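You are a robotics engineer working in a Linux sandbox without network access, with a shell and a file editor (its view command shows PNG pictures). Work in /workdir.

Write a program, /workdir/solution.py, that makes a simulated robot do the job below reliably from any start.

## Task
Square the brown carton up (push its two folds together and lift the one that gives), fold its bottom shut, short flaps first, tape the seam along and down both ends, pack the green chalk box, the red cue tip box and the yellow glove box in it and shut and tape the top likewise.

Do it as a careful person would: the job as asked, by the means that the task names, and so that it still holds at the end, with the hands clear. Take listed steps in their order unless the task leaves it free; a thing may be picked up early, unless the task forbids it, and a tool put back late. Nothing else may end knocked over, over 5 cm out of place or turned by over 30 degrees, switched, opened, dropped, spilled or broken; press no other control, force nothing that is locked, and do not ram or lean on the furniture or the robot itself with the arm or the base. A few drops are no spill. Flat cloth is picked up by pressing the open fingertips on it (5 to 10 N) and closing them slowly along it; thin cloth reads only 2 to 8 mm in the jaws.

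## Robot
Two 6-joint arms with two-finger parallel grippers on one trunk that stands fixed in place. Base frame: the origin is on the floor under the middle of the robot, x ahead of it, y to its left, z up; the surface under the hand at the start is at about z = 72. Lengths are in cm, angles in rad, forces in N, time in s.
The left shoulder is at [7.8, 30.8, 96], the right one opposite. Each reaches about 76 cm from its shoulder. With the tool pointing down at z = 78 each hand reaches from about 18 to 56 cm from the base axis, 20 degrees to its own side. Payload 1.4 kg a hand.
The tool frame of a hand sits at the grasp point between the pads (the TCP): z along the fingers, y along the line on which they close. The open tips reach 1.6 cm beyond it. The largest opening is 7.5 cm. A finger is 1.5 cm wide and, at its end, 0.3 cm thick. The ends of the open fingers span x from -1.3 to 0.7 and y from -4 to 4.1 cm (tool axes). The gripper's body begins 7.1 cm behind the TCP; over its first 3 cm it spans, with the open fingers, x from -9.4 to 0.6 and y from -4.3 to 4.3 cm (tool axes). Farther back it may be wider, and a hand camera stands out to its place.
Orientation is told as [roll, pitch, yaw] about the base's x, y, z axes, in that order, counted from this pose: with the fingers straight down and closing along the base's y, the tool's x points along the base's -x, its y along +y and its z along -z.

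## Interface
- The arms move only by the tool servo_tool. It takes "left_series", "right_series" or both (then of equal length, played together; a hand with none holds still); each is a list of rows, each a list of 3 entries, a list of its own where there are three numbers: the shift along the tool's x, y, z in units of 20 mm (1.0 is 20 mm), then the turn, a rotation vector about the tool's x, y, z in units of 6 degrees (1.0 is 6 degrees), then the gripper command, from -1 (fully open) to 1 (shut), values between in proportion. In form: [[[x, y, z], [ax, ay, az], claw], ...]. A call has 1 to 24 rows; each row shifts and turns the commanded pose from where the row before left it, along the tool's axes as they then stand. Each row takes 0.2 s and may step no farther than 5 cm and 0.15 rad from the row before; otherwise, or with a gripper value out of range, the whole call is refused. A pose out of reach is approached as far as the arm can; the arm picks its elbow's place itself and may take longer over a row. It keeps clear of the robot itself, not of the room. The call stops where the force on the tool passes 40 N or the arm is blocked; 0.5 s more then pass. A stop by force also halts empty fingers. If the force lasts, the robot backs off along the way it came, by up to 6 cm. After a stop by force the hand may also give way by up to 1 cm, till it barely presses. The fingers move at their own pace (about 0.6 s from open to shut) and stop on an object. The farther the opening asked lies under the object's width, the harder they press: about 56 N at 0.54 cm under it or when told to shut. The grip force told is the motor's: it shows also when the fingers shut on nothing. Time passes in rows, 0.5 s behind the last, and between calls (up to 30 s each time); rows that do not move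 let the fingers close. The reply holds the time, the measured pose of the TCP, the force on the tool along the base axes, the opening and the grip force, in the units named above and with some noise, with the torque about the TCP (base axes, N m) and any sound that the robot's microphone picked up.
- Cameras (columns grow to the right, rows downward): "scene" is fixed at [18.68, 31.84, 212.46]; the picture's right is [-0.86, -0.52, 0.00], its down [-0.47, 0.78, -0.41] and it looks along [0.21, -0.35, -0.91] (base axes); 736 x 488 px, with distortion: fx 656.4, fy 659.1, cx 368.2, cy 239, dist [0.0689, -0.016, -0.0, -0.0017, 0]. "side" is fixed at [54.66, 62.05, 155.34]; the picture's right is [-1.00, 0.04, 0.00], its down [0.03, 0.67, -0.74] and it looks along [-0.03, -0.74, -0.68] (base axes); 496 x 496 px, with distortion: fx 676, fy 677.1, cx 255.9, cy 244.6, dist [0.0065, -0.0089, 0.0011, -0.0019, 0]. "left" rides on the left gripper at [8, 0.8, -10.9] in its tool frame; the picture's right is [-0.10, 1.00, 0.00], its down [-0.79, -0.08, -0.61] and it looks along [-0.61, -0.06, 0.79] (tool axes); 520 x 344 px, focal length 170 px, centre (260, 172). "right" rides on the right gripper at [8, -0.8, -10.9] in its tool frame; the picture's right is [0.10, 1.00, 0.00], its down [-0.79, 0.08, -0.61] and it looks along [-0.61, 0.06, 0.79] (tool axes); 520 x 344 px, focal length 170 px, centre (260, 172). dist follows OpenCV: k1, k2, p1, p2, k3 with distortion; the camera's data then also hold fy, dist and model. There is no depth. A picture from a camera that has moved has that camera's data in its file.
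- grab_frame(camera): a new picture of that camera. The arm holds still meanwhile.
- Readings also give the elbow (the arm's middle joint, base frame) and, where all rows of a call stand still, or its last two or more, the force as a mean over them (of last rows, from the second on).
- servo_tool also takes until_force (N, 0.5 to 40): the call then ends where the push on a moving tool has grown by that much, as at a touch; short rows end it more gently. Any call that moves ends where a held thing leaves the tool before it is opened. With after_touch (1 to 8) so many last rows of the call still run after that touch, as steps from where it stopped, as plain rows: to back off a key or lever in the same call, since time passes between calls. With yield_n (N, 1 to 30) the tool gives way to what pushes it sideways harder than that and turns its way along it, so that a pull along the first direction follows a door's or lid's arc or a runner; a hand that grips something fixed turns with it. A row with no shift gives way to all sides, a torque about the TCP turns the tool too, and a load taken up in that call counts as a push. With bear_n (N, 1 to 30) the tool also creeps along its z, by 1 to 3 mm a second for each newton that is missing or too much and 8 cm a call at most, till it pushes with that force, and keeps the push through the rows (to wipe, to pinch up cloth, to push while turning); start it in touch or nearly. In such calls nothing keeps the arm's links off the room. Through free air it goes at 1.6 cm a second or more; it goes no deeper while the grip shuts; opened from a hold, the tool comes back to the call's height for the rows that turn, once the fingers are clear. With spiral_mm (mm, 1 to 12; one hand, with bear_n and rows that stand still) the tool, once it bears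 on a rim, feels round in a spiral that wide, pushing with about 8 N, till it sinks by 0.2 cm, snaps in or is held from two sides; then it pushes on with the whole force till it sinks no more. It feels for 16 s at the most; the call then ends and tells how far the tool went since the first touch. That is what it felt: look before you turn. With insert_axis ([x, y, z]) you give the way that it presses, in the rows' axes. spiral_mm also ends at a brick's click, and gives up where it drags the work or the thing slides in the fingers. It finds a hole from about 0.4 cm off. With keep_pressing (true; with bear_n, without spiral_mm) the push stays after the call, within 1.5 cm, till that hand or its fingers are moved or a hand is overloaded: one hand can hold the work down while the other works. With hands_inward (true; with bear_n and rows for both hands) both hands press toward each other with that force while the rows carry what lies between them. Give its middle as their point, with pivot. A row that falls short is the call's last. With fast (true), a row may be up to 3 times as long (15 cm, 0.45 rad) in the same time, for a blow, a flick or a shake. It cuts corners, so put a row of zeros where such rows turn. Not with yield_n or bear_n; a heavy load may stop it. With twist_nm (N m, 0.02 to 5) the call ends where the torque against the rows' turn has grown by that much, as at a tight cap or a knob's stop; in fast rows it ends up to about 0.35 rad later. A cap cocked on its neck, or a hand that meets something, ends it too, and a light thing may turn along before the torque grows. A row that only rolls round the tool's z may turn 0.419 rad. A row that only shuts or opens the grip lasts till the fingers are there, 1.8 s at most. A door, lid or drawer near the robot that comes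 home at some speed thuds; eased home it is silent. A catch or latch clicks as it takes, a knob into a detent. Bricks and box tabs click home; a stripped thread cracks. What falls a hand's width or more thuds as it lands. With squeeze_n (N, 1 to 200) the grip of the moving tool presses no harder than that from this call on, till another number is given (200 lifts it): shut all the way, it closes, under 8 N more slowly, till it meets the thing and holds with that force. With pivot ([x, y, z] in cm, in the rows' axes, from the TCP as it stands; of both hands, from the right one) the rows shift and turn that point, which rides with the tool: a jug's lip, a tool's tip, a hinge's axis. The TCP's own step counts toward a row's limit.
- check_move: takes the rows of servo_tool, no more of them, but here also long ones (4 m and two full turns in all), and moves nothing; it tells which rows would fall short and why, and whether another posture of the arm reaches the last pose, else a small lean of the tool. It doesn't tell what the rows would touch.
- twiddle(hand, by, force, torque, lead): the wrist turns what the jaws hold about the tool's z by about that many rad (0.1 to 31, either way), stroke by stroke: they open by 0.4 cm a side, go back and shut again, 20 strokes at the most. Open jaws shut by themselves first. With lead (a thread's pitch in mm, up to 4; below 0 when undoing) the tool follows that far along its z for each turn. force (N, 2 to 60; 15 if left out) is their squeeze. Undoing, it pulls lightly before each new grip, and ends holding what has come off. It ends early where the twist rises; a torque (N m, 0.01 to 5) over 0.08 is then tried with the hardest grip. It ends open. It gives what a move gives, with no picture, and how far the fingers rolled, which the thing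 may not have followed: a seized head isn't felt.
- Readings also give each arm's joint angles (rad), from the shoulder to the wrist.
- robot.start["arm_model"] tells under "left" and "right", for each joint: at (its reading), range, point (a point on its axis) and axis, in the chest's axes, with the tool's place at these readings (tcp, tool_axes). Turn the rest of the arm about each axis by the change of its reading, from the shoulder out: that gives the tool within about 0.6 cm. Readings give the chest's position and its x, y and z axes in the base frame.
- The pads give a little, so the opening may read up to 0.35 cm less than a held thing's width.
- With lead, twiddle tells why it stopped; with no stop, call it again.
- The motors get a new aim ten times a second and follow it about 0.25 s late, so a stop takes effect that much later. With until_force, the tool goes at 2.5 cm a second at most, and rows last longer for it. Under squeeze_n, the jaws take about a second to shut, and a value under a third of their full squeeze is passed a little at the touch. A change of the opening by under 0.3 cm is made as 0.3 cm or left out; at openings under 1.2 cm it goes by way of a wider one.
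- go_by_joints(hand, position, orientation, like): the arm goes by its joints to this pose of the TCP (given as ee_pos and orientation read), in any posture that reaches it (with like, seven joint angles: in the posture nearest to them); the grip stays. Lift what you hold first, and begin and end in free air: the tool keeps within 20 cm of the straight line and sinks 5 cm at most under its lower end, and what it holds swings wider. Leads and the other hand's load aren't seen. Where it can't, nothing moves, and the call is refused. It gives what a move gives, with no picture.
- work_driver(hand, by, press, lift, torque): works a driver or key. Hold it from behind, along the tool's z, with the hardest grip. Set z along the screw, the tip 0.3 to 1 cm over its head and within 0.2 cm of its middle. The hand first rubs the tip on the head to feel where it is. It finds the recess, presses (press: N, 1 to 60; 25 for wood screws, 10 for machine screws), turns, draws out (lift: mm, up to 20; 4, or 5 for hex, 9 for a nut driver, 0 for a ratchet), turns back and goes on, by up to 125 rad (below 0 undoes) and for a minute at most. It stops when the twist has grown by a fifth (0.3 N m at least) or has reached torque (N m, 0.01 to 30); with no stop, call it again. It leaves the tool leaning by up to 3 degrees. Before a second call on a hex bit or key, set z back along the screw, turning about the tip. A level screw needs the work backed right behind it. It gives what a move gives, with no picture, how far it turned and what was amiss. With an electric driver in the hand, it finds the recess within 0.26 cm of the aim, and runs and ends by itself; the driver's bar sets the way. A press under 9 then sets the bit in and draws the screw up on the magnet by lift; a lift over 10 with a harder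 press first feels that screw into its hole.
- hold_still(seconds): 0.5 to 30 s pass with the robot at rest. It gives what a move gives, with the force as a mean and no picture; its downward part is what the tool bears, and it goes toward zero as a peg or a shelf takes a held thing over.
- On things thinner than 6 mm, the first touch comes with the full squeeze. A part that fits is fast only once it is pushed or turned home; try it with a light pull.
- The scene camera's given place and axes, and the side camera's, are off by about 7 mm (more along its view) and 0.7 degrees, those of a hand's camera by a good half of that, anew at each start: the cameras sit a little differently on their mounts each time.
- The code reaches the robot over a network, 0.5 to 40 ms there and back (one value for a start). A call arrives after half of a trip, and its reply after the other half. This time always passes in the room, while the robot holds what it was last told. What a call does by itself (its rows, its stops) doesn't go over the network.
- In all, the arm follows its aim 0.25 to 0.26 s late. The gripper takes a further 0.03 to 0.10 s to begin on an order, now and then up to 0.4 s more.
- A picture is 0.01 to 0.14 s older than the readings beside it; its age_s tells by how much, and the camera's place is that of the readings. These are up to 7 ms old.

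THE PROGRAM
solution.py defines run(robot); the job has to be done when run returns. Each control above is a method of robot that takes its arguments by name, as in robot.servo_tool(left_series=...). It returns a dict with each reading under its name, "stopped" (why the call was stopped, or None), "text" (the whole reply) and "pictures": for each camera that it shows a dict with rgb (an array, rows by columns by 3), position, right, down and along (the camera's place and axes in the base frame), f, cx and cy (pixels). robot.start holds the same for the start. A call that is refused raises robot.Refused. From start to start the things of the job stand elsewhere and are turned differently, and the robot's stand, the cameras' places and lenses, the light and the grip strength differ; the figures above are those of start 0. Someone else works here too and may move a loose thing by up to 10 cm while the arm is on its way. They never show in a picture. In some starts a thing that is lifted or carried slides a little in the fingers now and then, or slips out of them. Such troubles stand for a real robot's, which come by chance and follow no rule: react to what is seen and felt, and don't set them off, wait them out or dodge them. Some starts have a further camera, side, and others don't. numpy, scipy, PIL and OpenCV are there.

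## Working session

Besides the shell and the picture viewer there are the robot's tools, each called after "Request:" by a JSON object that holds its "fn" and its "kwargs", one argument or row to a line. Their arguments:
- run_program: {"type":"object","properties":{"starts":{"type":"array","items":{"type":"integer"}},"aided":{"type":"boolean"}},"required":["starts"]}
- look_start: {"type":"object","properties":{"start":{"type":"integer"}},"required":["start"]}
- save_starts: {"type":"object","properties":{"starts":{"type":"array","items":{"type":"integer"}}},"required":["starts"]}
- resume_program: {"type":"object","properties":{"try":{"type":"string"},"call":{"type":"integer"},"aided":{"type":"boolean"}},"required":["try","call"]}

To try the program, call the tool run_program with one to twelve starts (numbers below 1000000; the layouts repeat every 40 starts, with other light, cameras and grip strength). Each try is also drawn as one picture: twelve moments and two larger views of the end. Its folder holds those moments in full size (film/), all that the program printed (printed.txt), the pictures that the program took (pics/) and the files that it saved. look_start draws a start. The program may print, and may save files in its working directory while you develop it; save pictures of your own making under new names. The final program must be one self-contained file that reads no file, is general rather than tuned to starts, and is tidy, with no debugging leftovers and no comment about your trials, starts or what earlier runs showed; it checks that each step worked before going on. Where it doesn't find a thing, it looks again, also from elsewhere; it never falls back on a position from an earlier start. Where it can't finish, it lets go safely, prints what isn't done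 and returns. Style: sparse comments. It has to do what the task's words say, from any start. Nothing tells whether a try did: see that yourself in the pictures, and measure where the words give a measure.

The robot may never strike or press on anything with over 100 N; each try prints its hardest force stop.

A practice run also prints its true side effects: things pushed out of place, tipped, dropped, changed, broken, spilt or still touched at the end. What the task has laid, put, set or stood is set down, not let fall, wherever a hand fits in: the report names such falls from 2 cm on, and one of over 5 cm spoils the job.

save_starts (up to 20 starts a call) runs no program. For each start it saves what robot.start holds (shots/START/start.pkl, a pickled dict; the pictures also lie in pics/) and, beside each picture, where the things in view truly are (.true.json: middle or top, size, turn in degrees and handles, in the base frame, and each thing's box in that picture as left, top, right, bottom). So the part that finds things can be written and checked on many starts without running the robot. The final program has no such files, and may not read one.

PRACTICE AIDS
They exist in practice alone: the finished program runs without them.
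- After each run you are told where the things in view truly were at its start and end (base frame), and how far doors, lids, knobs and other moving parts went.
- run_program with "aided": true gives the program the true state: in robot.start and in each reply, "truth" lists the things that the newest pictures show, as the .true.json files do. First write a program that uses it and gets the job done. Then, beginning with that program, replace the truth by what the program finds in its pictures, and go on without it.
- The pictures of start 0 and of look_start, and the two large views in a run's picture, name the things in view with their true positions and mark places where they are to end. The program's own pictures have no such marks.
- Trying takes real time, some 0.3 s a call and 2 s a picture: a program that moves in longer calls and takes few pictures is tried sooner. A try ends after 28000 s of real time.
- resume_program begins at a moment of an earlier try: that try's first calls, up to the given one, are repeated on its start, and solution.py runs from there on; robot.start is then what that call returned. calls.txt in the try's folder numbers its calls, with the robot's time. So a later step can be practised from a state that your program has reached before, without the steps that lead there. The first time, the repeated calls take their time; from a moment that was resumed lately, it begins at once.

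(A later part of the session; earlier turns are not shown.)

```bash
cd /workdir && cat src/e_things.py && cat src/b_arm.py
```

```text
# ---------------------------------------------------------------- the things on the table

class Thing:
    """Something whose numbers x begin with its place and turn on the table."""
    turns, ahead = (0, -22, 22), 0

    def __init__(self, x):
        self.x = vec(*x)

    @property
    def at(self):
        return vec(self.x[0], self.x[1], TABLE)

    @property
    def axes(self):
        return spin(2, self.x[2] * DEG)

    def but(self, values, first=0):
        """A copy with some of the numbers changed."""
        other = copy.copy(self)
        other.x = np.r_[self.x[:first], values, self.x[first + np.size(values):]]
        return other

    def blocks(self):
        return [b @ self.axes.T + [self.at, 0 * Z, 0 * Z, 0 * Z] for b in self.parts()]

    def outline(self, x=None):
        """Points round its foot, for any number of poses."""
        x = self.x if x is None else x
        return place(x[..., :1] * X + x[..., 1:2] * Y + (TABLE + 1) * Z, spin(2, x[..., 2] * DEG), self.rim())

    def rim(self):
        corners = np.vstack([SIGNS @ b for b in self.parts()])
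        low, high = corners.min(0), corners.max(0)
        ring = np.array([[low[0], low[1], 0], [high[0], low[1], 0], [high[0], high[1], 0], [low[0], high[1], 0]])
        return np.vstack([np.linspace(a, b, int(norm(b - a) / 2.5) + 2) for a, b in zip(ring, np.roll(ring, 1, 0))])

    def gap(self, x):
        """How far (cm) its ends lie from where they would be at x."""
        return norm(self.outline() - self.outline(x), axis=-1).max(-1)


class Box(Thing):
    spread, turns, across, least, floor = (1, 1, 12), (0, 45, 90, 135), 5, .25, 0

    def __init__(self, paint):
        super().__init__([0, 0, 0])
        self.name, self.paint, self.size = paint + ' box', paint, BOXES[paint]
        self.height = self.size[2]

    def parts(self):
        return [block((self.floor + self.height / 2) * Z, *np.diag(self.size / 2))]

    def shape(self, x):
        return {self.paint: posed(x, faces((self.floor + self.height / 2) * Z, self.size))}


def drum(middle, radius, height):
    """The top and the side of an upright cylinder as four-cornered pieces."""
    rim = middle + radius * heading(np.arange(0, 361, 40))
    return np.concatenate([disc(middle, radius), np.stack([rim[:-1], rim[1:], rim[1:] - height * Z, rim[:-1] - height * Z], 1)])


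ROLLER = vec(10.4, -5.9, 3)
STRIP = vec([[4.1, 3.5, .6], [4.1, 3.5, 5.3], [11.3, -5.1, 5.3], [11.3, -5.1, .6]])
GUN_PAINTS = {'roll': np.concatenate([drum(5.4 * Z, 5.45, 4.9), STRIP]), 'dark': drum(ROLLER + 2.6 * Z, 1.3, 5.2),
              'red': np.concatenate([disc(5.45 * Z, 3.75), faces(vec(-13, -2.6, 2.9), vec(12, 1.9, 2.8))])}


class Gun(Thing):
    """It lies on its side; its axes start under the roll's middle, with x toward the nose."""
    name, paint, spread, height, across, least = 'tape gun', 'roll', (1, 1, 5), 4, 10, .4
    turns = 0, -12, 12, -24, 24

    def parts(self):
        return [block(2.8 * Z, 5.4 * heading(a), 3.1 * heading(a + 90), 2.8 * Z) for a in (0, 60, 120)] + [
            block(vec(7.4, -4.9, 2.9), 4.2 * X, 2.2 * Y, 2.9 * Z),
            block(vec(7, -1.4, 2.9), 5.6 * heading(-50), heading(40), 2.9 * Z), block(vec(-12.2, -2.6, 2.2), 6.9 * X, Y, 2.2 * Z)]

    def rim(self):
        return np.vstack([5.4 * heading(np.arange(0, 360, 30)), np.linspace([-6, -2.6, 0], [-19.1, -2.6, 0], 5),
                          vec([4.3, -6.5, 0], [7.8, -7, 0], [11.6, -7, 0], [11.6, -4.5, 0], [8.9, -2.3, 0], [6.5, .6, 0])])

    def shape(self, x):
        return {paint: posed(x, pieces) for paint, pieces in GUN_PAINTS.items()}


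class Carton(Thing):
    """Made of sheets, each given by its middle and two half edges."""
    name, paint, least = 'carton', 'brown', .55

    def parts(self):
        return [block(m, a, b, .2 * unit(np.cross(a, b))) for m, a, b in zip(*(s[0] for s in self.sheets(self.x[None])))]

    def shape(self, x):
        m, a, b = self.sheets(x)
        return {'brown': posed(x, np.stack([m - a - b, m + a - b, m + a + b, m - a + b], -2))}


class Lying(Carton):
    """On its front wall, whose middle is its place; x[3] is how far its end walls have risen."""
    spread, height, across, ahead = (1, 1, 3, 2), .8, 22, 7.5

    def sheets(self, x):
        rise = tilted(X, Z, x[:, 3])
        end = (11 + .3 * rise[:, 2:]) * X
        ring = np.stack([.8 * Z - end, -end, end, end + 15 * rise + .8 * Z, 15 * rise + .8 * Z - end, .8 * Z - end], 1)
        return (ring[:, 1:] + ring[:, :-1]) / 2, np.diff(ring, axis=1) / 2, np.broadcast_to(12.55 * Y, (len(x), 5, 3))


class Standing(Carton):
    """x[3] is its skew, and x[4:] are the angles of its upper flaps: the short ones, then the long ones.

    The short ones hardly show in its outline, so they are known from what the hands have felt."""
    spread, height, across = (1, 1, 4, 3, .01, .01, 10, 10), 8, 16

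    def __init__(self, x, upright=False):
        super().__init__(x)
        self.upright, self.top = upright, 10.7 if upright else 18.1

    def sheets(self, x):
        long, short = np.broadcast_to(11.3 * X, (len(x), 3)), 7.7 * heading(x[:, 3] - 90)
        out, along = np.stack([long, -long, short, -short], 1), np.stack([short, -short, -long, long], 1)
        flap, wall = 3.75 * tilted(Z, unit(np.cross(along, Z)), x[:, 4:]), 0 * out + self.top / 2 * Z
        hinge = out * [.98, .97, 1] + (self.top - vec(.7, .7, .3, .3))[:, None] * Z
        found = [(out + wall, along, wall), (hinge + flap, .96 * along, flap)]
        if self.upright:
            found.append((0 * out[:, :1] + .6 * Z, long[:, None], short[:, None]))
        return [np.concatenate(column, 1) for column in zip(*found)]

    def rim(self):
        return Thing.rim(self.but([0, 90, 90, 90, 90], 3))

    def side(self, k):
        """The outward direction of wall k, and the middle of its flap's crease."""
        d = heading(self.x[2] + (0, 180, -90, 90)[k])
        return d, self.at + (11.1 * d + (self.top - .8) * Z if k < 2 else 7.4 * d + (self.top - .4) * Z)

    def on_flap(self, k, angle, radius, gap):
        """A point over the outer face of flap k, and that face's direction."""
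        d, crease = self.side(k)
        face = tilted(d, Z, angle)
        return crease + radius * tilted(Z, -d, angle) + gap * face, face
# ---------------------------------------------------------------- motion

Way = namedtuple('Way', 'p R opening force at', defaults=(None,) * 5)
Load = namedtuple('Load', 'weight centre balls')
EMPTY = Load(0, 0 * Z, NOTHING)
MOST_LEAD = .49


class Arms:
    """Moves the hands in true coordinates, allowing for joint offsets, friction, loads and pushes."""

    def __init__(self, robot):
        self.robot, self.read, self.heard = robot, dict(robot.start), []
        self.load = {h: EMPTY for h in HANDS}
        self.opening = {h: self.read[h + '_opening'] for h in HANDS}
        self.sent, self.aim, self.drag, self.wrench, self.unsure = {}, {}, {}, {}, {}
        for h in HANDS:
            self.reset(h)

    def angles(self, h):
        return np.delete(self.read[h + '_joint angles'], 2) + OFFSET[h]

    def reset(self, h):
        self.sent[h], self.aim[h] = self.angles(h) - OFFSET[h], self.angles(h)
        self.drag[h], self.wrench[h], self.unsure[h] = np.zeros(6), np.zeros(6), True

    def correct(self, h, offset, shift):
        self.aim[h] = self.aim[h] + offset
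        OFFSET[h], SHIFT[h] = OFFSET[h] + offset, SHIFT[h] + shift

    def pose(self, h):
        return chain(h, self.angles(h))[:2]

    def goal(self, h):
        return chain(h, self.aim[h])[:2]

    def hull(self, h):
        return hull(chain(h, self.angles(h)), self.load[h].balls)

    def width(self, h):
        return self.read[h + '_opening']

    def carrying(self, *hands):
        return any(self.load[h].weight for h in hands)

    def note(self, reply):
        self.read.update({k: v for k, v in reply.items() if k != 'pictures'})
        self.heard += [sound.strip() for sound in str(reply.get('heard') or '').split(',') if sound]

    def wait(self, seconds):
        self.note(self.robot.hold_still(seconds=seconds))

    def lead(self, h, Q, opening, wrenches):
        """The joint commands under which the arm comes to the true angles Q and exerts the wrenches."""
        c, load, drags = chain(h, Q), self.load[h], []
        for step in np.diff(np.vstack([self.aim[h], Q]), axis=0):
            drags.append(np.clip((drags[-1] if drags else self.drag[h]) + step / (.3 * DEG), -1, 1))
        weight = load.weight * Z
        free = Q + (FRICTION_LOADED if load.weight > 2 else FRICTION) * drags
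        free += spring(h, c, weight + 0 * c.P, np.cross(c.R @ load.centre / 100, weight))
        push = spring(h, c, wrenches[:, :3], wrenches[:, 3:])
        push /= np.maximum(norm(push, axis=1, keepdims=True) / MOST_LEAD, 1)
        tries = limited(h, free + np.linspace(1, 0, 11)[:, None, None] * push, .01)
        allowed = guard(h, tries, opening) > 0
        allowed[-1] = True
        return tries[allowed.argmax(0), np.arange(len(Q))] - OFFSET[h], drags[-1]

    def play(self, tracks, leeway=3, **options):
        """Run tracks of (true joint angles, opening, wrench), one a hand; rows may fall a little short."""
        tracks = {h: [np.array(column) for column in zip(*track)] for h, track in tracks.items()}
        led, needs = {}, []
        for h, (Q, openings, wrenches) in tracks.items():
            commands, self.drag[h] = self.lead(h, Q, openings.max(), wrenches)
            led[h] = np.vstack([self.sent[h], commands])
            c = chain(h, led[h])
            needs += [norm(np.diff(c.P, axis=0), axis=1) / 4.5,
                      norm(rotvec(np.swapaxes(c.R[:-1], 1, 2) @ c.R[1:]), axis=1) / .135]
        parts = np.maximum(np.ceil(np.max(needs, 0)), 1).astype(int)
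        steps = [(i, (k + 1) / n) for i, n in enumerate(parts) for k in range(n)]
        for first in range(0, len(steps), 24):
            batch, rows, sent = steps[first:first + 24], {}, {}
            for h, (_, openings, _) in tracks.items():
                sent[h] = np.array([self.sent[h]] + [led[h][i] * (1 - u) + led[h][i + 1] * u for i, u in batch])
                c = chain(h, sent[h])
                back = np.swapaxes(c.R[:-1], 1, 2)
                shifts = (back @ np.diff(c.P, axis=0)[..., None])[..., 0] / 2
                turns = rotvec(back @ c.R[1:]) / (6 * DEG)
                rows[h + '_series'] = [[s.tolist(), t.tolist(), float(np.clip(1 - openings[i] / 3.75, -1, 1))]
                                       for s, t, (i, _) in zip(shifts, turns, batch)]
            try:
                reply = self.robot.servo_tool(**rows, **options)
            except self.robot.Refused as refusal:
                raise Trouble(str(refusal))
            self.note(reply)
            why = reply['stopped'] or next((f'{key}: {reply[key]}' for key in reply if 'out of reach' in key), '')
            row = re.search(r'row (\d+)', why)
            done = min(int(row[1]), len(batch)) if row else len(batch)
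            end = batch[done - 1][0]
            for h, (Q, openings, wrenches) in tracks.items():
                self.sent[h], self.aim[h] = sent[h][done], Q[end]
                self.opening[h], self.wrench[h] = openings[end], wrenches[end]
                if reply['stopped'] and f'({OTHER[h]} hand)' not in why:
                    self.reset(h)
                elif why:
                    self.sent[h], self.unsure[h] = sent[h][done - 1:done + 1].mean(0), True
            short = re.search(r'short by ([\d.]+) cm', why)
            lacking = float(short[1]) + .2 if short else 1 if 'left the tool' in why and not self.carrying(*tracks) else np.inf
            if lacking < min(leeway, 1.5):
                rest = {h: list(zip(*track))[min(end + bool(short), len(track[0]) - 1):] for h, track in tracks.items()}
                return self.play(rest, leeway - lacking, **options) if end + bool(short) < len(parts) else None
            if why:
                raise Trouble(why)

    def move(self, step=2.5, swing=.09, rows=1, squeeze=None, **hands):
        """Lead hands in straight lines through ways; what a way leaves out stays as it is."""
        hands = {h: [ways] if isinstance(ways, Way) else ways for h, ways in hands.items()}
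        now = {h: (*self.goal(h), self.opening[h], self.wrench[h]) for h in hands}
        tracks = {h: [] for h in hands}
        for i in range(max(map(len, hands.values()))):
            then, count = {}, rows
            for h, ways in hands.items():
                way = ways[i] if i < len(ways) else Way()
                p, R, opening = (old if new is None else new for old, new in zip(now[h], way[:3]))
                wrench = now[h][3]
                if way.force is not None:
                    wrench = np.r_[way.force, np.cross(0 * Z if way.at is None else way.at - p, way.force) / 100]
                then[h] = p, R, opening, wrench
                count = max(count, norm(p - now[h][0]) / step, norm(rotvec(now[h][1].T @ R)) / swing,
                            norm((wrench - now[h][3])[:3]) / 1.5, norm((wrench - now[h][3])[3:]) / .3)
            count = int(np.ceil(count - 1e-6))
            u = np.arange(1, count + 1)[:, None] / count
            for h in hands:
                (p0, R0, _, w0), (p1, R1, opening, w1) = now[h], then[h]
                Q = joints(h, p0 + (p1 - p0) * u, R0 @ Rotation.from_rotvec(rotvec(R0.T @ R1) * u).as_matrix())[0]
                if norm(chain(h, Q[-1]).P - p1) > 3 or slack(h, Q).min() < -.15:
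                    raise Trouble(f'the {h} hand cannot reach')
                tracks[h] += [(limited(h, q), opening, w0 + (w1 - w0) * k) for q, k in zip(Q, u)]
            now = then
        self.play(tracks, **({} if squeeze is None else {'squeeze_n': squeeze}))

    def grip(self, h, opening, squeeze=200):
        self.move(rows=4 if opening else 7, squeeze=squeeze, **{h: Way(opening=opening)})

    def withdraw(self, h):
        """Draw a hand back or up, whichever there is room for."""
        p, R = self.goal(h)
        shifts = np.array([2 * Z - 5 * R[:, 2], -5 * R[:, 2], 5 * Z, 4 * Z + 3 * X, 4 * Z - 3 * X, 3 * Z, Z - 2 * R[:, 2]])
        Q, margin = joints(h, p + shifts, np.broadcast_to(R, (len(shifts), 3, 3)))
        spare = np.min([10 * margin, guard(h, Q, self.width(h)), apart(hull(chain(h, Q)), self.hull(OTHER[h]))], 0)
        if spare.max() > 0:
            self.move(step=1.5, **{h: Way(p + shifts[(spare > 0).argmax()], force=0 * Z)})

    def let_go(self):
        """Ease off, open hands that carry nothing, and draw back."""
        with suppress(Trouble):
            self.move(rows=4, **{h: Way(*self.pose(h), force=0 * Z) for h in HANDS})
        for h in HANDS:
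            if not self.carrying(h) and self.width(h) < 7 and self.read[h + '_grip_force'] > 5:
                with suppress(Trouble):
                    self.grip(h, min(self.width(h) + 2.5, 7.5))
            with suppress(Trouble):
                self.withdraw(h)

    def settle(self, h):
        """After a stop the pose that the robot holds as its command is not known; name it anew."""
        self.reset(h)
        c = chain(h, self.sent[h])
        try:
            self.note(self.robot.go_by_joints(
                hand=h, position=(c.P - SHIFT[h]).tolist(), like=np.insert(self.sent[h], 2, 0).tolist(),
                orientation=Rotation.from_matrix(c.R * [-1, 1, -1]).as_euler('xyz').tolist()))
            self.unsure[h] = False
        except self.robot.Refused:
            pass

    def glide(self, **routes):
        """Follow routes of joint angles through free air; hands given together arrive together."""
        fine, count = {}, 1
        for h, route in routes.items():
            if self.unsure[h]:
                self.settle(h)
            points = np.vstack([self.aim[h]] + list(route))
            Q = np.vstack([np.linspace(a, b, 20) for a, b in zip(points, points[1:])])
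            c = chain(h, Q)
            pace = np.max([norm(np.diff(c.P, axis=0), axis=1) / 3.6, abs(np.diff(Q, axis=0)).max(1) / .11,
                           norm(rotvec(np.swapaxes(c.R[:-1], 1, 2) @ c.R[1:]), axis=1) / .11], 0)
            fine[h] = Q, np.r_[0, np.cumsum(pace + 1e-9)] * (1.25 if self.load[h].weight else 1)
            count = max(count, int(np.ceil(fine[h][1][-1])))
        u = np.r_[np.arange(1, count) / count, 1 - .35 / count, 1]
        self.play({h: [(q, self.opening[h], np.zeros(6)) for q in np.transpose([np.interp(u * t[-1], t, j) for j in Q.T])]
                   for h, (Q, t) in fine.items()})

    def route(self, h, goal, blocks, other, opening, seed):
        """Joint angles that lead to the goal, and by how much they lack the room that is wanted."""
        rng, start, held, weights = np.random.default_rng(seed), self.aim[h], self.load[h].balls, vec(1.5, 1.5, 1.2, .8, .8, .4)
        blocks = list(blocks) + [TOP]

        def clear(Q):
            c = chain(h, Q)
            body = np.concatenate([skin(c, opening, held), links(c)], -2)
            return np.stack([room(body, blocks), np.minimum(guard(h, Q, opening), room(body, [PLATE])) + 1,
                             apart(hull(c, held), other) - .5], -1)

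        ends = clear(np.array([start, goal])) - .3

        def lack(Q):
            eased = [e + 5 * norm((Q - q) * weights, axis=-1)[..., None] for e, q in zip(ends, (start, goal))]
            return np.maximum(np.minimum(3, np.minimum(*eased)) - clear(Q), 0).max(-1)

        nodes = []
        for q, far in ((start, goal), (goal, start)):
            c, size = chain(h, q), rng.uniform(.2, 1, (120, 1))
            shifts = size * (5 * rng.normal(size=(120, 3)) + 7 * Z - rng.uniform(0, 12, (120, 1)) * c.R[:, 2])
            near = joints(h, c.P + shifts, np.broadcast_to(c.R, (120, 3, 3)))[0]
            nodes.append(near + (far - q) * rng.uniform(0, .6, (120, 6)) * (rng.random((120, 1)) < .5))
        between = start + (goal - start) * rng.random((160, 6)) + rng.normal(size=(160, 6)) * [.25, .2, .3, .3, .25, .2]
        nodes = limited(h, np.vstack(nodes + [between - rng.random((160, 1)) * [0, .5, .2, 0, 0, 0]]), .08)
        nodes = np.vstack([start, goal, nodes[np.argsort(lack(nodes) + .01 * rng.random(len(nodes)))[:130]]])
        length = norm((nodes[:, None] - nodes) * weights, axis=-1)
        cost, known, best = length + .1, {}, (np.inf, None, None)
        for _ in range(120):
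            before, path = dijkstra(cost, indices=1, return_predecessors=True)[1], [0]
            while path[-1] != 1:
                path.append(before[path[-1]])
            edges = list(zip(path, path[1:]))
            fresh = [e for e in edges if e not in known]
            for i, j in fresh:
                known[i, j] = known[j, i] = lack(np.linspace(nodes[i], nodes[j], int(length[i, j] * 16) + 3)).max()
                cost[i, j] = cost[j, i] = length[i, j] + .1 + 4 * known[i, j]
            total = sum(cost[e] for e in edges)
            if total < best[0]:
                best = total, nodes[path[1:]], max(known[e] for e in edges)
            if not fresh:
                break
        return best[1:]

    def travel(self, h, goal, blocks, opening=None):
        """Go through free air to a way, or to joint angles."""
        if isinstance(goal, Way):
            opening, (goal, margin) = goal.opening, joints(h, goal.p, goal.R)
            if margin < -.03:
                raise Trouble(f'the {h} hand cannot reach')
        opening = self.opening[h] if opening is None else opening
        why = 'no free way'
        for seed in range(3):
            route, lack = self.route(h, limited(h, goal), blocks, self.hull(OTHER[h]),
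                                     max(opening, self.width(h)), seed)
            if lack < 1.6 + .4 * seed:
                self.opening[h] = opening
                try:
                    return self.glide(**{h: route})
                except Trouble as trouble:
                    why = str(trouble)
                    if 'out of reach' not in why:
                        raise
        raise Trouble(f'{h} hand: {why}')
```

```bash
cd /workdir && sed -n 238,305p src/f_steps.py && cat src/g_bench.py
```

```text
    if not plans:
        raise Trouble('no flap stands up to drag the carton by')
    return better(plans)


# ---------------------------------------------------------------- folding and taping

def folding_force(angle, peak):
    return peak * np.interp(angle, [0, 15, 60, 90], [0, 1, .8, .7])


def over_end(carton, k, R, aside, angle, opening=6, gap=.2):
    """The TCP for the inner finger to push short flap k; past 90 degrees the jaws straddle the end wall."""
    d, crease = carton.side(k)
    y = R[..., 1] * np.sign(R[..., 1] @ d)[..., None]
    aside = np.cross(d, Z) * np.asarray(aside)[..., None]
    if angle > 90:
        return tcp(crease + (.4 + gap) * d - 3.5 * Z + aside - y * opening / 2 + y * Z * opening, R)
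    point = carton.on_flap(k, angle, np.interp(angle, [0, 90], [6, 4.6]), gap + .4)[0]
    return tcp(point + aside + y * (opening / 2 + .3 * np.cos(angle * DEG)), R)


def folding_shorts(carton, blocks):
    """Each hand folds a short flap in and clamps it far past flat; the right one steadies the carton first."""
    options, found, end = {}, {}, {'left': 0, 'right': 1}
    walls, steady = blocks + carton.blocks()[6:8], carton.x[5] < 20
    for h, k in end.items():
        d = carton.side(k)[0]
        side, lean, flip, aside = combinations(np.arange(-40, 41, 5), (0, 8, 16), (1, -1), range(-3, 4))
        square = turn(d, side) @ frame(-Z, y=flip[:, None] * d)
        R = turn(np.cross(Z, d), lean) @ square
        pinch = tcp(carton.on_flap(k, 0, 4.5, .2)[0], square)
        stages = [Stage(over_end(carton, k, R, aside, *at), R, walls, 6)
                  for at in ((0, 6, 3), (45, 6, 1), (90, 6, .5), (150, 2.6, 0))]
        if h == 'right':
            stages += [Stage(pinch - back * square[..., 2], square, walls, 4) for back in (0, 5)]
        options[h], found[h] = rate(h, stages, (lean + 12 * abs(aside)) / 50 + abs(side) / 80), (R, aside, square, pinch)
    *picks, spare = pair(options['left'], options['right'], [(0, 5), (2, 4), (3, 4), (3, 0), (3, 2), (3, 3), (2, 2)])
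    found = {h: [column[i] for column in found[h]] for h, i in zip(HANDS, picks)}
    square, pinch = found['right'][2:]

    def at(h, angle, opening=6, gap=.2, force=0, up=0):
        R, aside = found[h][:2]
        face = tilted(carton.side(end[h])[0], Z, angle)
        return Way(over_end(carton, end[h], R, aside, angle, opening, gap) + up * Z, R, opening, -force * face)

    def push(arms, h, held):
        d, angles = carton.side(end[h])[0], (0, 10, 20, 30, 45, 60, 75, 90)
        arms.move(step=1.2, **{h: at(h, 0, gap=1)})
        arms.move(step=.6, **{h: [at(h, a, force=folding_force(a, 5)) for a in angles], OTHER[h]: [
            Way(force=held * d * folding_force(a, 5) * np.cos(a * DEG)) for a in angles]})
        if norm(arms.pose(h)[0] - arms.goal(h)[0]) > 3:
            raise Trouble('a short flap does not go down')
        carton.x[4 + end[h]] = 75
        arms.move(step=.6, **{h: at(h, 125, 5.6, .7, 2)})
        arms.move(rows=6, **{h: at(h, 150, 2.6, 0)})

    def act(arms):
        if steady:
            arms.move(step=1.2, right=Way(pinch))
            arms.grip('right', 0, 30)
        push(arms, 'left', steady)
        if steady:
            arms.grip('right', 4)
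            wait = at('right', 0, gap=3)
            arms.move(right=[Way(pinch - 5 * square[:, 2]), wait._replace(p=wait.p - 3 * wait.R[:, 2]), wait])
        push(arms, 'right', True)
        arms.wait(6)


# ---------------------------------------------------------------- keeping track of the table

# Joint angles from which the hand cameras see the table from many sides; the last ones are the arms' rest.
TOUR = {'left': vec([.21, -.35, 2.18, .69, .85, -1.83], [.31, .71, .62, 1.42, .96, -1.59], [.74, -.03, 1.65, 1.06, 1.61, -1.8],
                    [1.1, -.55, 2.46, .4, 2.14, -1.68], [.4, -.05, 1.74, .76, 1.26, .23], [.51, .72, .58, 1.35, 1.24, -.08],
                    [.12, .48, 1.13, 1.41, .8, 1.74], [.33, -.47, 2.37, .36, 1.07, 1.66], [1.04, -.6, 2.5, .19, 1.72, 1.39],
                    [.15, .28, 1.3, 1.18, 1.33, -.3], [.05, 0, 1.65, 1.15, 1, -.2]),
        'right': vec([.19, -.09, 1.63, 1.09, 1.33, -.15], [1.05, -.56, 2.17, .99, 2.1, -.2], [.95, -.4, 1.98, 1.4, 2.12, 1.71],
                     [.1, .23, 1.27, 1.41, 1.56, 1.88], [-.56, -.05, 1.85, 1.32, .7, 1.82], [-.6, -.2, 1.7, 1.5, 1.6, 1.5],
                     [-.5, .05, 1.45, 1.5, 1.6, -1.5], [.13, .43, 1.09, 1.36, 1.5, -1.88], [.71, -.46, 2.12, .91, 1.95, -1.86],
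                     [-.57, -.5, 2.1, 1.19, .88, -1.77], [-.35, -.1, 1.72, 1.35, .95, -.7])}
UNSEEN = block(vec(70, 0, 85), 55 * X, 150 * Y, 13 * Z)
EYE, GAZE = vec(8, 0, -10.9), unit(vec(-.22, 0, 1))


class Bench:
    """What lies where."""

    def __init__(self, arms):
        self.arms, self.eyes, self.white = arms, Eyes(arms), {}
        self.carton, self.gun, self.boxes = Lying([0, 0, -135, 2]), Gun([0, 0, -45]), [Box(paint) for paint in BOXES]
        self.fixed, self.loose = [TOP, UNSEEN], []
        self.scene = vec(*arms.robot.start['pictures']['scene']['position'])

    def blocks(self, *without):
        return self.fixed + [grown(b, .6) for thing in self.loose if thing not in without for b in thing.blocks()]

    def inside(self, points):
        """How far points lie from the table's front edge and from its left one."""
        return (points - self.corner) @ self.inward.T

    def safe(self, points):
        return self.inside(points).min((-1, -2)) + 2

    def tour(self):
        arms, views = self.arms, []
        for h in HANDS:
            p = arms.goal(h)[0]
            arms.move(**{h: Way(vec(*p[:2], max(p[2], 103.5)) + 3 * unit((BASE[h] - p) * [1, 1, 0]))})
        for h in HANDS:
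            arms.travel(h, TOUR[h][-1], [UNSEEN])
        for h in HANDS:
            for angles in TOUR[h]:
                arms.travel(h, angles, [UNSEEN])
                views.append(self.eyes.shoot(h))
        return views + [self.eyes.shoot('scene')]

    def survey(self):
        views = self.tour()
        points = self.eyes.calibrate(views)
        for camera in (*HANDS, 'scene'):
            plain = np.vstack([cv2.remap(view.rgb, np.float32(view.project(GRID[25:55, 50:90])), None, 1).reshape(-1, 3)
                               for view in views if view.camera == camera]).astype(float)
            self.white[camera] = np.median(plain[(plain.min(1) > 70) & (plain.max(1) < 1.3 * plain.min(1))], 0)
        sights = [Sight(view, self.white[view.camera]) for view in views]
        self.corner, away = table_corner(sights)
        self.furnish(away, leaflet(points))
        back, along = np.moveaxis(self.inside(GRID), -1, 0)
        table = (back > 0) & (back < 42) & (along > 0)
        for thing, where in ((self.carton, table & (along < 60)), (self.gun, table & (along > 45) & (GRID[..., 1] < -20) & (GRID[..., 0] > 7)),
                             *((box, table & (along < 35)) for box in self.boxes)):
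            self.find(thing, sights, where)
            self.loose.append(thing)
        self.fence()

    def furnish(self, away, tent):
        """Beyond the table's left edge there is a rail, and at its back the leaflet."""
        along = np.cross(away, Z)
        self.inward = np.array([away, along])
        self.fixed = [TOP, block(self.corner + 30 * away - 30.5 * along, 90 * away, 30 * along, 9 * Z)] + (
            tent or [block(self.corner + 50 * away + 40 * along, 12 * away, 30 * along, 27 * Z)])

    def fence(self):
        """What lies beyond the gun is not part of the job."""
        away, along = self.inward
        self.fixed.append(block(self.corner + 40 * away + (self.inside(self.gun.at)[1] + 42) * along, 40 * away, 30 * along, 7 * Z))

    def search(self, thing, sights, where):
        blocks = self.blocks(thing)[1:]
        at = peak(np.where(where, heat(sights, thing.paint, thing.height, blocks), np.float32(-1)), thing.across)
        sights = sorted(sights, key=lambda sight: -sight.shows(at + thing.height * Z, thing.across / 2))[:6]
        tries = [fit(sights, thing.shape, [*(at - thing.ahead * heading(yaw))[:2], yaw, *thing.x[3:]],
                     2.5 * vec(*thing.spread), blocks, 10) for yaw in thing.x[2] + vec(*thing.turns)]
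        return fit(sights, thing.shape, max(tries, key=lambda found: found.score).x, thing.spread, blocks)

    def find(self, thing, sights, where):
        found = self.search(thing, sights, where)
        thing.x = found.x
        if found.fill < thing.least:
            self.look(thing)

    def glance(self, thing, doubt=1):
        """Find a thing anew from where the hands are; gives how far off it was, or None if it is not seen well."""
        sights = [Sight(self.eyes.shoot(camera), self.white[camera]) for camera in (*HANDS, 'scene')]
        found = fit(sights, thing.shape, thing.x, doubt * vec(*thing.spread), self.blocks(thing)[1:])
        if found.fill < thing.least + .15 or thing.gap(found.x) > 3:
            other = self.search(thing, sights, norm(GRID - thing.at - thing.ahead * thing.axes[:, 0], axis=-1) < 16)
            found = other if other.fill > found.fill + .03 else found
        if found.fill < thing.least or found.seen < .5:
            return None
        off, thing.x = thing.gap(found.x), found.x
        return off

    def watch(self, h, thing, avoid=NOTHING, variant=0):
        """Take a hand to where its camera sees a thing and the scene camera still does."""
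        arms, point = self.arms, thing.at + thing.height * Z + thing.ahead * thing.axes[:, 0]
        R = cone(-Z, (0, 15, 30, 45, 60), 8)
        i, far = combinations(range(len(R)), vec(20, 27) + thing.across)
        R, gaze = R[i], R[i] @ GAZE
        P = point - far[:, None] * gaze - R @ EYE
        wanted = unit(heading(SIDE[h] * (70 + 40 * variant)) - 1.3 * Z)
        cost = 3 * (1 - gaze @ wanted) + .2 * norm(joints(h, P, R)[0] - arms.aim[h], axis=1)
        load = arms.load[h]
        options = rate(h, [Stage(P, R, self.blocks() + [PLATE], 7.5, 0 * Z, load.balls)], cost, 200)
        hulls, line = options.hulls[0], unit(self.scene - point)
        aside = (norm(np.cross(hulls[..., :3] - point, line), axis=-1) - hulls[..., 3]).min(1)
        spare = np.minimum(options.room, apart(hulls, np.vstack([arms.hull(OTHER[h]), avoid])) - 2)
        best = (1.5 * worth(spare) - options.cost + .15 * np.minimum(aside, thing.across)).argmax()
        i = options.index[best]
        goal = Way(P[i], R[i], None if load.weight else 7.5) if spare[best] > 0 else TOUR[h][-1]
        arms.travel(h, goal, self.blocks())

    def look(self, thing, doubt=1.5):
        """Look at a thing with all cameras, and again from elsewhere if it is not seen well."""
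        for variant in (0, -1, 1):
            for h in HANDS:
                try:
                    self.watch(h, thing, variant=variant)
                except Trouble:
                    self.arms.let_go()
            if self.glance(thing, doubt) is not None:
                return
        raise Trouble(f'the {thing.name} is not to be seen')
```

```bash
cd /workdir && cat src/a_geo.py
```

```text
"""Square up a flat carton, tape its bottom, pack three boxes in it and tape its top."""
import copy
import itertools
import re
from collections import namedtuple
from contextlib import suppress

import cv2
import numpy as np
from numpy.linalg import norm
from scipy.optimize import minimize
from scipy.sparse import coo_matrix
from scipy.sparse.csgraph import connected_components, dijkstra
from scipy.spatial.transform import Rotation

DEG = np.pi / 180
X, Y, Z = np.eye(3)
TABLE = 72.0
HANDS = ('left', 'right')
OTHER = {'left': 'right', 'right': 'left'}


class Trouble(Exception):
    """A step has not worked."""


# ---------------------------------------------------------------- geometry

def vec(*values):
    return np.array(values, float)


def unit(v):
    return v / norm(v, axis=-1, keepdims=True)


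def wrap(angle, period=360):
    return (angle + period / 2) % period - period / 2


def heading(degrees):
    return tilted(X, Y, degrees)


def bearing(v):
    return np.arctan2(v[..., 1], v[..., 0]) / DEG


def spin(axis, angle):
    i, j = (axis + 1) % 3, (axis + 2) % 3
    M = np.zeros(np.shape(angle) + (3, 3))
    M[..., axis, axis] = 1
    M[..., i, i] = M[..., j, j] = np.cos(angle)
    M[..., j, i] = np.sin(angle)
    M[..., i, j] = -np.sin(angle)
    return M


def turn(axis, degrees):
    return Rotation.from_rotvec(axis * np.asarray(degrees)[..., None] * DEG).as_matrix()


def apply(R, v):
    return (R @ v[..., None])[..., 0]


def tilted(start, toward, degrees):
    angle = np.asarray(degrees)[..., None] * DEG
    return np.cos(angle) * start + np.sin(angle) * toward


def combinations(*choices):
    return [column.ravel() for column in np.meshgrid(*choices, indexing='ij')]


def rotvec(R):
    return Rotation.from_matrix(R).as_rotvec()


def frame(z, x=None, y=None):
    z = unit(z)
    y = unit(np.cross(z, np.cross(y, z) if x is None else x))
    return np.stack(np.broadcast_arrays(np.cross(y, z), y, z), -1)


def cone(axis, leans, rolls=16):
    """Tool orientations whose z leans from the axis by the given angles, in all directions and rolls."""
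    base, found = frame(axis, x=vec(1, .01, .02)), []
    for lean in leans:
        for way in np.linspace(0, 360, max(1, round(24 * np.sin(lean * DEG))), endpoint=False):
            found.append(base @ turn(heading(way), lean) @ spin(2, np.arange(rolls) * 2 * np.pi / rolls))
    return np.concatenate(found)


def near(R, most):
    """Orientations within so many degrees of R, and what share of that each is off."""
    grid = np.transpose(combinations(*[np.linspace(-1, 1, 9)] * 3))
    grid = grid[norm(grid, axis=1) <= 1]
    return R @ turn(grid, most), norm(grid, axis=1)


def place(P, R, points):
    return P[..., None, :] + points @ np.swapaxes(R, -1, -2)


def block(middle, a, b, c):
    """A box given by its middle and three half edges."""
    return np.array([middle, a, b, c], float)


def grown(b, margin):
    return np.vstack([b[0], b[1:] + margin * unit(b[1:])])


SIGNS = np.array([[1, i, j, k] for i in (-1, 1) for j in (-1, 1) for k in (-1, 1)], float)


def distance(points, blocks):
    """From each point to the nearest block; below zero inside one."""
    flat = points.reshape(-1, 3).T.astype(np.float32)
    best = np.full(flat.shape[1], 99, np.float32)
    for b in np.asarray(blocks, np.float32):
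        half = norm(b[1:], axis=1, keepdims=True)
        d = abs(b[1:] / half @ (flat - b[0][:, None])) - half
        best = np.minimum(best, np.sqrt((np.maximum(d, 0) ** 2).sum(0)) + np.minimum(d.max(0), 0))
    return best.reshape(points.shape[:-1])


# ---------------------------------------------------------------- the arms' model

SIDE = {'left': -1, 'right': 1}
BASE = {h: vec(6, -30 * SIDE[h], 96) for h in HANDS}
LOW = vec(-1.6, -1.536, .035, -1.536, .035, -2.059)
HIGH = vec(1.35, 2.059, 3.054, 1.536, 3.107, 2.059)
# Set by the calibration: true less read joint angles, and how far each arm's base lies from its place.
OFFSET = {h: np.zeros(6) for h in HANDS}
SHIFT = {h: np.zeros(3) for h in HANDS}
STIFFNESS = vec(80, 80, 80, 10, 10, 10)
FRICTION = vec(.42, .9, .65, .7, .6, .6) * DEG
FRICTION_LOADED = vec(.4, 1., 1.2, 1.3, 1.2, 1.3) * DEG
UPPER, FORE, WRIST, TOOL = 26.4, vec(24.5, 0, 6), 7.4, vec(4.4, 0, 16.63)
AHEAD = spin(1, np.pi / 2)
TIP = vec(-.1, 0, 1.6)
PLATE = block(vec(-5.3, 0, 82.6), 20 * X, 42 * Y, 2.3 * Z)
TRUNK = [PLATE] + [block(BASE[h] - 5.6 * Z, 3.3 * X, 3.3 * Y, 10 * Z) for h in HANDS]
TOP = block(vec(0, 0, TABLE - 50), 300 * X, 300 * Y, 50 * Z)

# Balls (x, y, z, radius) round the robot's parts.
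HAND_BALLS = vec([0, 0, 0, 1.2], [-1.5, 0, -3.5, 2.5], [-2, 2, -8, 2.6], [-2, -2, -8, 2.6], [-7, 2, -8, 2.6],
                 [-7, -2, -8, 2.6], [-4.4, 0, -12.5, 3.2], [8, 0, -10.9, 2.6], [4, 0, -10, 2.6])
FORE_BALLS = vec([0, 0, 0, 5.5], [3.5, 0, 3.5, 4.6], [10, 0, 5.5, 4.6], [15, 0, 6.5, 4], [19.5, 0, 7, 4],
                 [24.5, 0, 6, 5.5])
WRIST_BALLS = vec([3.7, 0, 4.4, 3.9], [7.7, 0, 6.8, 3.7], [7, 0, -.3, 3.4])
UPPER_BALLS = vec([0, 0, -8, 4], [0, 0, -15, 4])
GUARD_FINGER = vec([-.4, 0, .3, 0], [-.3, .5, -2.7, 0], [-.3, 1.6, -5.6, 0], [-4.8, 1.6, -5.5, 0], [-8.4, 1.4, -6, 0])
GUARD_BODY = vec([-7.9, 3.1, -7.8, 0], [-.7, 2.9, -7.2, 0], [-3.6, 3, -8.1, 0], [8.9, .9, -12.3, 0], [3, .7, -12.6, 0],
                 [-4.4, 0, -16.63, 2.2])
BODY_BALLS = vec(*([x, y, -8.6, 1.6] for x in (-7.9, -4.4, -.9) for y in (-2.8, 0, 2.8)), [-4.4, 0, -12.5, 3.3],
                 [8, .6, -11.2, 1.8], [8, -.6, -11.2, 1.8], [5.3, 0, -11.2, 1], [2.6, 0, -11.2, 1])
FINGER_BALLS = vec([.3, .15, 1.3, .3], [-.7, .15, 1.3, .3], [.2, .3, -.4, .4], [0, .45, -2.2, .55], [0, .55, -4, .65],
                   [0, .65, -5.8, .75], [-1.9, .3, 0, .4], [-3.2, .4, -1.4, .5], [-4.5, .45, -2.7, .55],
                   [-6.5, .55, -3.6, .65], [-8.7, .6, -4.6, .7], [-8.7, .65, -6.3, .75])
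NOTHING = np.zeros((0, 4))

Chain = namedtuple('Chain', 'P R turret upper fore wrist shoulder elbow bend cuff')


def chain(h, Q):
    g, q = SIDE[h], np.moveaxis(Q, -1, 0)
    turret, pitch = spin(2, g * q[0]), q[1] + q[2] - np.pi / 2
    upper, fore, wrist = (turret @ spin(1, a) for a in (q[1], pitch, pitch + q[3]))
    shoulder = BASE[h] + SHIFT[h] + 2 * turret[..., 0]
    elbow = shoulder + UPPER * upper[..., 2]
    bend = elbow + fore @ FORE
    cuff = bend + WRIST * wrist[..., 0]
    R = wrist @ spin(2, -g * (q[4] - np.pi / 2)) @ spin(0, g * q[5]) @ AHEAD
    return Chain(cuff + R @ TOOL, R, turret, upper, fore, wrist, shoulder, elbow, bend, cuff)


def slack(h, Q):
    return np.minimum(Q - OFFSET[h] - LOW, HIGH - Q + OFFSET[h]).min(-1)


def limited(h, Q, margin=0):
    return np.clip(Q, LOW + OFFSET[h] + margin, HIGH + OFFSET[h] - margin)


def joints(h, P, R):
    """Inverse kinematics: the joint angles, and the margin (rad) to their limits and to full stretch."""
    g, fore = SIDE[h], norm(FORE)
    W = P - R @ TOOL - BASE[h] - SHIFT[h]
    swing = np.arctan2(W[..., 1], W[..., 0])
    N = spin(2, -swing) @ R @ AHEAD.T
    yaw, roll = np.arcsin(np.clip(N[..., 1, 0], -1, 1)), np.arctan2(-N[..., 1, 2], N[..., 1, 1])
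    pitch = (np.arctan2(-N[..., 2, 0], N[..., 0, 0]) + 2) % (2 * np.pi) - 2
    r, z = np.hypot(W[..., 0], W[..., 1]) - 2 - WRIST * np.cos(pitch), W[..., 2] + WRIST * np.sin(pitch)
    span = np.hypot(r, z)
    knee = np.arccos(np.clip((span ** 2 - UPPER ** 2 - fore ** 2) / (2 * UPPER * fore), -1, 1))
    lift = np.arctan2(r, z) - np.arctan2(fore * np.sin(knee), UPPER + fore * np.cos(knee))
    knee = knee + np.arctan2(FORE[2], FORE[0])
    Q = np.stack([g * swing, lift, knee, pitch - lift - knee + np.pi / 2, np.pi / 2 - g * yaw, g * roll], -1)
    return Q, np.minimum(slack(h, Q), (UPPER + fore - span) / 8)


def spring(h, c, force, moment=0):
    """How far the soft joints must be led ahead for the tool to exert a force and a moment about the TCP."""
    y = c.turret[..., 1]
    axes = np.stack([SIDE[h] * c.turret[..., 2], y, y, y, -SIDE[h] * c.wrist[..., 2], SIDE[h] * c.R[..., 2]], -2)
    arms = c.P[..., None, :] - np.stack([BASE[h] + 0 * c.P, c.shoulder, c.elbow, c.bend, c.cuff, c.cuff], -2)
    torques = np.cross(arms / 100, force[..., None, :]) + (moment + 0 * force)[..., None, :]
    return (axes * torques).sum(-1) / STIFFNESS


def balls(P, R, local):
    centres = place(P, R, local[:, :3])
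    return np.concatenate([centres, np.broadcast_to(local[:, 3:], centres.shape[:-1] + (1,))], -1)


def links(c):
    return np.concatenate([balls(c.elbow, c.fore, FORE_BALLS), balls(c.bend, c.wrist, WRIST_BALLS),
                           balls(c.elbow, c.upper, UPPER_BALLS)], -2)


def hull(c, held=NOTHING):
    return np.concatenate([balls(c.P, c.R, np.vstack([HAND_BALLS, held])), links(c)], -2)


def skin(c, opening, held=NOTHING):
    finger = FINGER_BALLS + [0, opening / 2, 0, 0]
    return balls(c.P, c.R, np.vstack([finger, finger * [1, -1, 1, 1], BODY_BALLS, held]))


def room(B, blocks):
    return (distance(B[..., :3], blocks) - B[..., 3]).min(-1)


def apart(A, B):
    gaps = norm(A[..., :, None, :3] - B[..., None, :, :3], axis=-1) - A[..., :, None, 3] - B[..., None, :, 3]
    return gaps.min((-1, -2))


def guard(h, Q, opening):
    """The room left before the robot, going by its readings, refuses to come nearer to its own trunk."""
    c, half = chain(h, Q - OFFSET[h]), np.vstack([GUARD_FINGER + [0, opening / 2, 0, 0], GUARD_BODY])
    hand = balls(c.P - SHIFT[h], c.R, np.vstack([half, half[:-1] * [1, -1, 1, 1]]))
    return np.minimum(room(hand, TRUNK), distance(c.bend - SHIFT[h], [PLATE]) - 3.3) - 3.6


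def tcp(point, R, push=None):
    """The TCP that puts the fingertips at a point; with a push, the corner of them that leads."""
    if push is None:
        return point - R @ TIP
    lead = np.clip(4 * apply(np.swapaxes(R, -1, -2), unit(push)), -1, 1) * [.75, .3, 0]
    return point - apply(R, lead + TIP)


TIP_EDGES = np.array([[x, y * (.3 + .15 * up), 1.6 - up] for up in np.arange(0, 1.6, .15) for x in (.6, -.9 - up) for y in (1, -1)])


def nose(R, push, below):
    """Where shut fingertips meet the edge of a low thing: from the TCP, over their lowest corner, and how vague that is."""
    points = TIP_EDGES @ np.swapaxes(R, -1, -2)
    height = points[..., 2] - points[..., 2].min(-1, keepdims=True)
    weight = np.exp(points @ push / .025) * (height < below)
    weight /= weight.sum(-1, keepdims=True)
    mean = (weight * height).sum(-1)
    return (weight[..., None] * points).sum(-2), mean, np.sqrt((weight * (height - mean[..., None]) ** 2).sum(-1))


Stage = namedtuple('Stage', 'P R blocks opening force held', defaults=(0, 0 * Z, NOTHING))
Options = namedtuple('Options', 'index room cost hulls')


def worth(spare):
    return np.minimum(spare, 2.5) + 30 * np.minimum(spare - .3, 0)


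def rate(h, stages, cost=0, keep=60):
    """Rank candidate hand poses (the first axis of each stage) by cost and by the least room they leave."""
    n = max(len(s.P) if s.P.ndim > 1 else 1 for s in stages)
    found = [joints(h, np.broadcast_to(s.P, (n, 3)), np.broadcast_to(s.R, (n, 3, 3))) for s in stages]
    index, cost = np.arange(n), cost + np.zeros(n)
    spare = np.minimum(3, 10 * np.min([margin for _, margin in found], 0))

    def prune(most):
        order = np.argsort(cost[index] - worth(spare))[:most]
        order = order[spare[order] > min(0, spare.max() - .5)]
        return index[order], spare[order]

    led = []
    index, spare = prune(n)
    for s, (Q, _) in zip(stages, found):
        led.append(Q.copy())
        if s.force.any():
            led[-1][index] += spring(h, chain(h, Q[index]), s.force)
            spare = np.minimum(spare, np.minimum(10 * slack(h, led[-1][index]), guard(h, led[-1][index], s.opening)) + .5)
        spare = np.minimum(spare, guard(h, Q[index], s.opening))
    for s, (Q, _) in zip(stages, found):
        index, spare = prune(1500)
        c = chain(h, Q[index])
        spare = np.minimum(spare, np.minimum(room(links(c), s.blocks), 3 * room(skin(c, s.opening, s.held), s.blocks)))
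    index, spare = prune(keep)
    return Options(index, spare, cost[index], [hull(chain(h, Q[index]), s.held) for s, Q in zip(stages, led)])


def pair(first, second, together):
    """The best two options and their room, given which of their stages happen together."""
    gap = np.min([apart(first.hulls[i][:, None], second.hulls[j][None]) for i, j in together], 0)
    a, b = first.room[:, None], second.room[None]
    spare = np.minimum(gap - 1, np.minimum(a, b))
    value = worth(spare) + .1 * (a + b) + .03 * np.minimum(gap, 8) - first.cost[:, None] - second.cost
    i, j = np.unravel_index(value.argmax(), value.shape)
    return first.index[i], second.index[j], spare[i, j]
```

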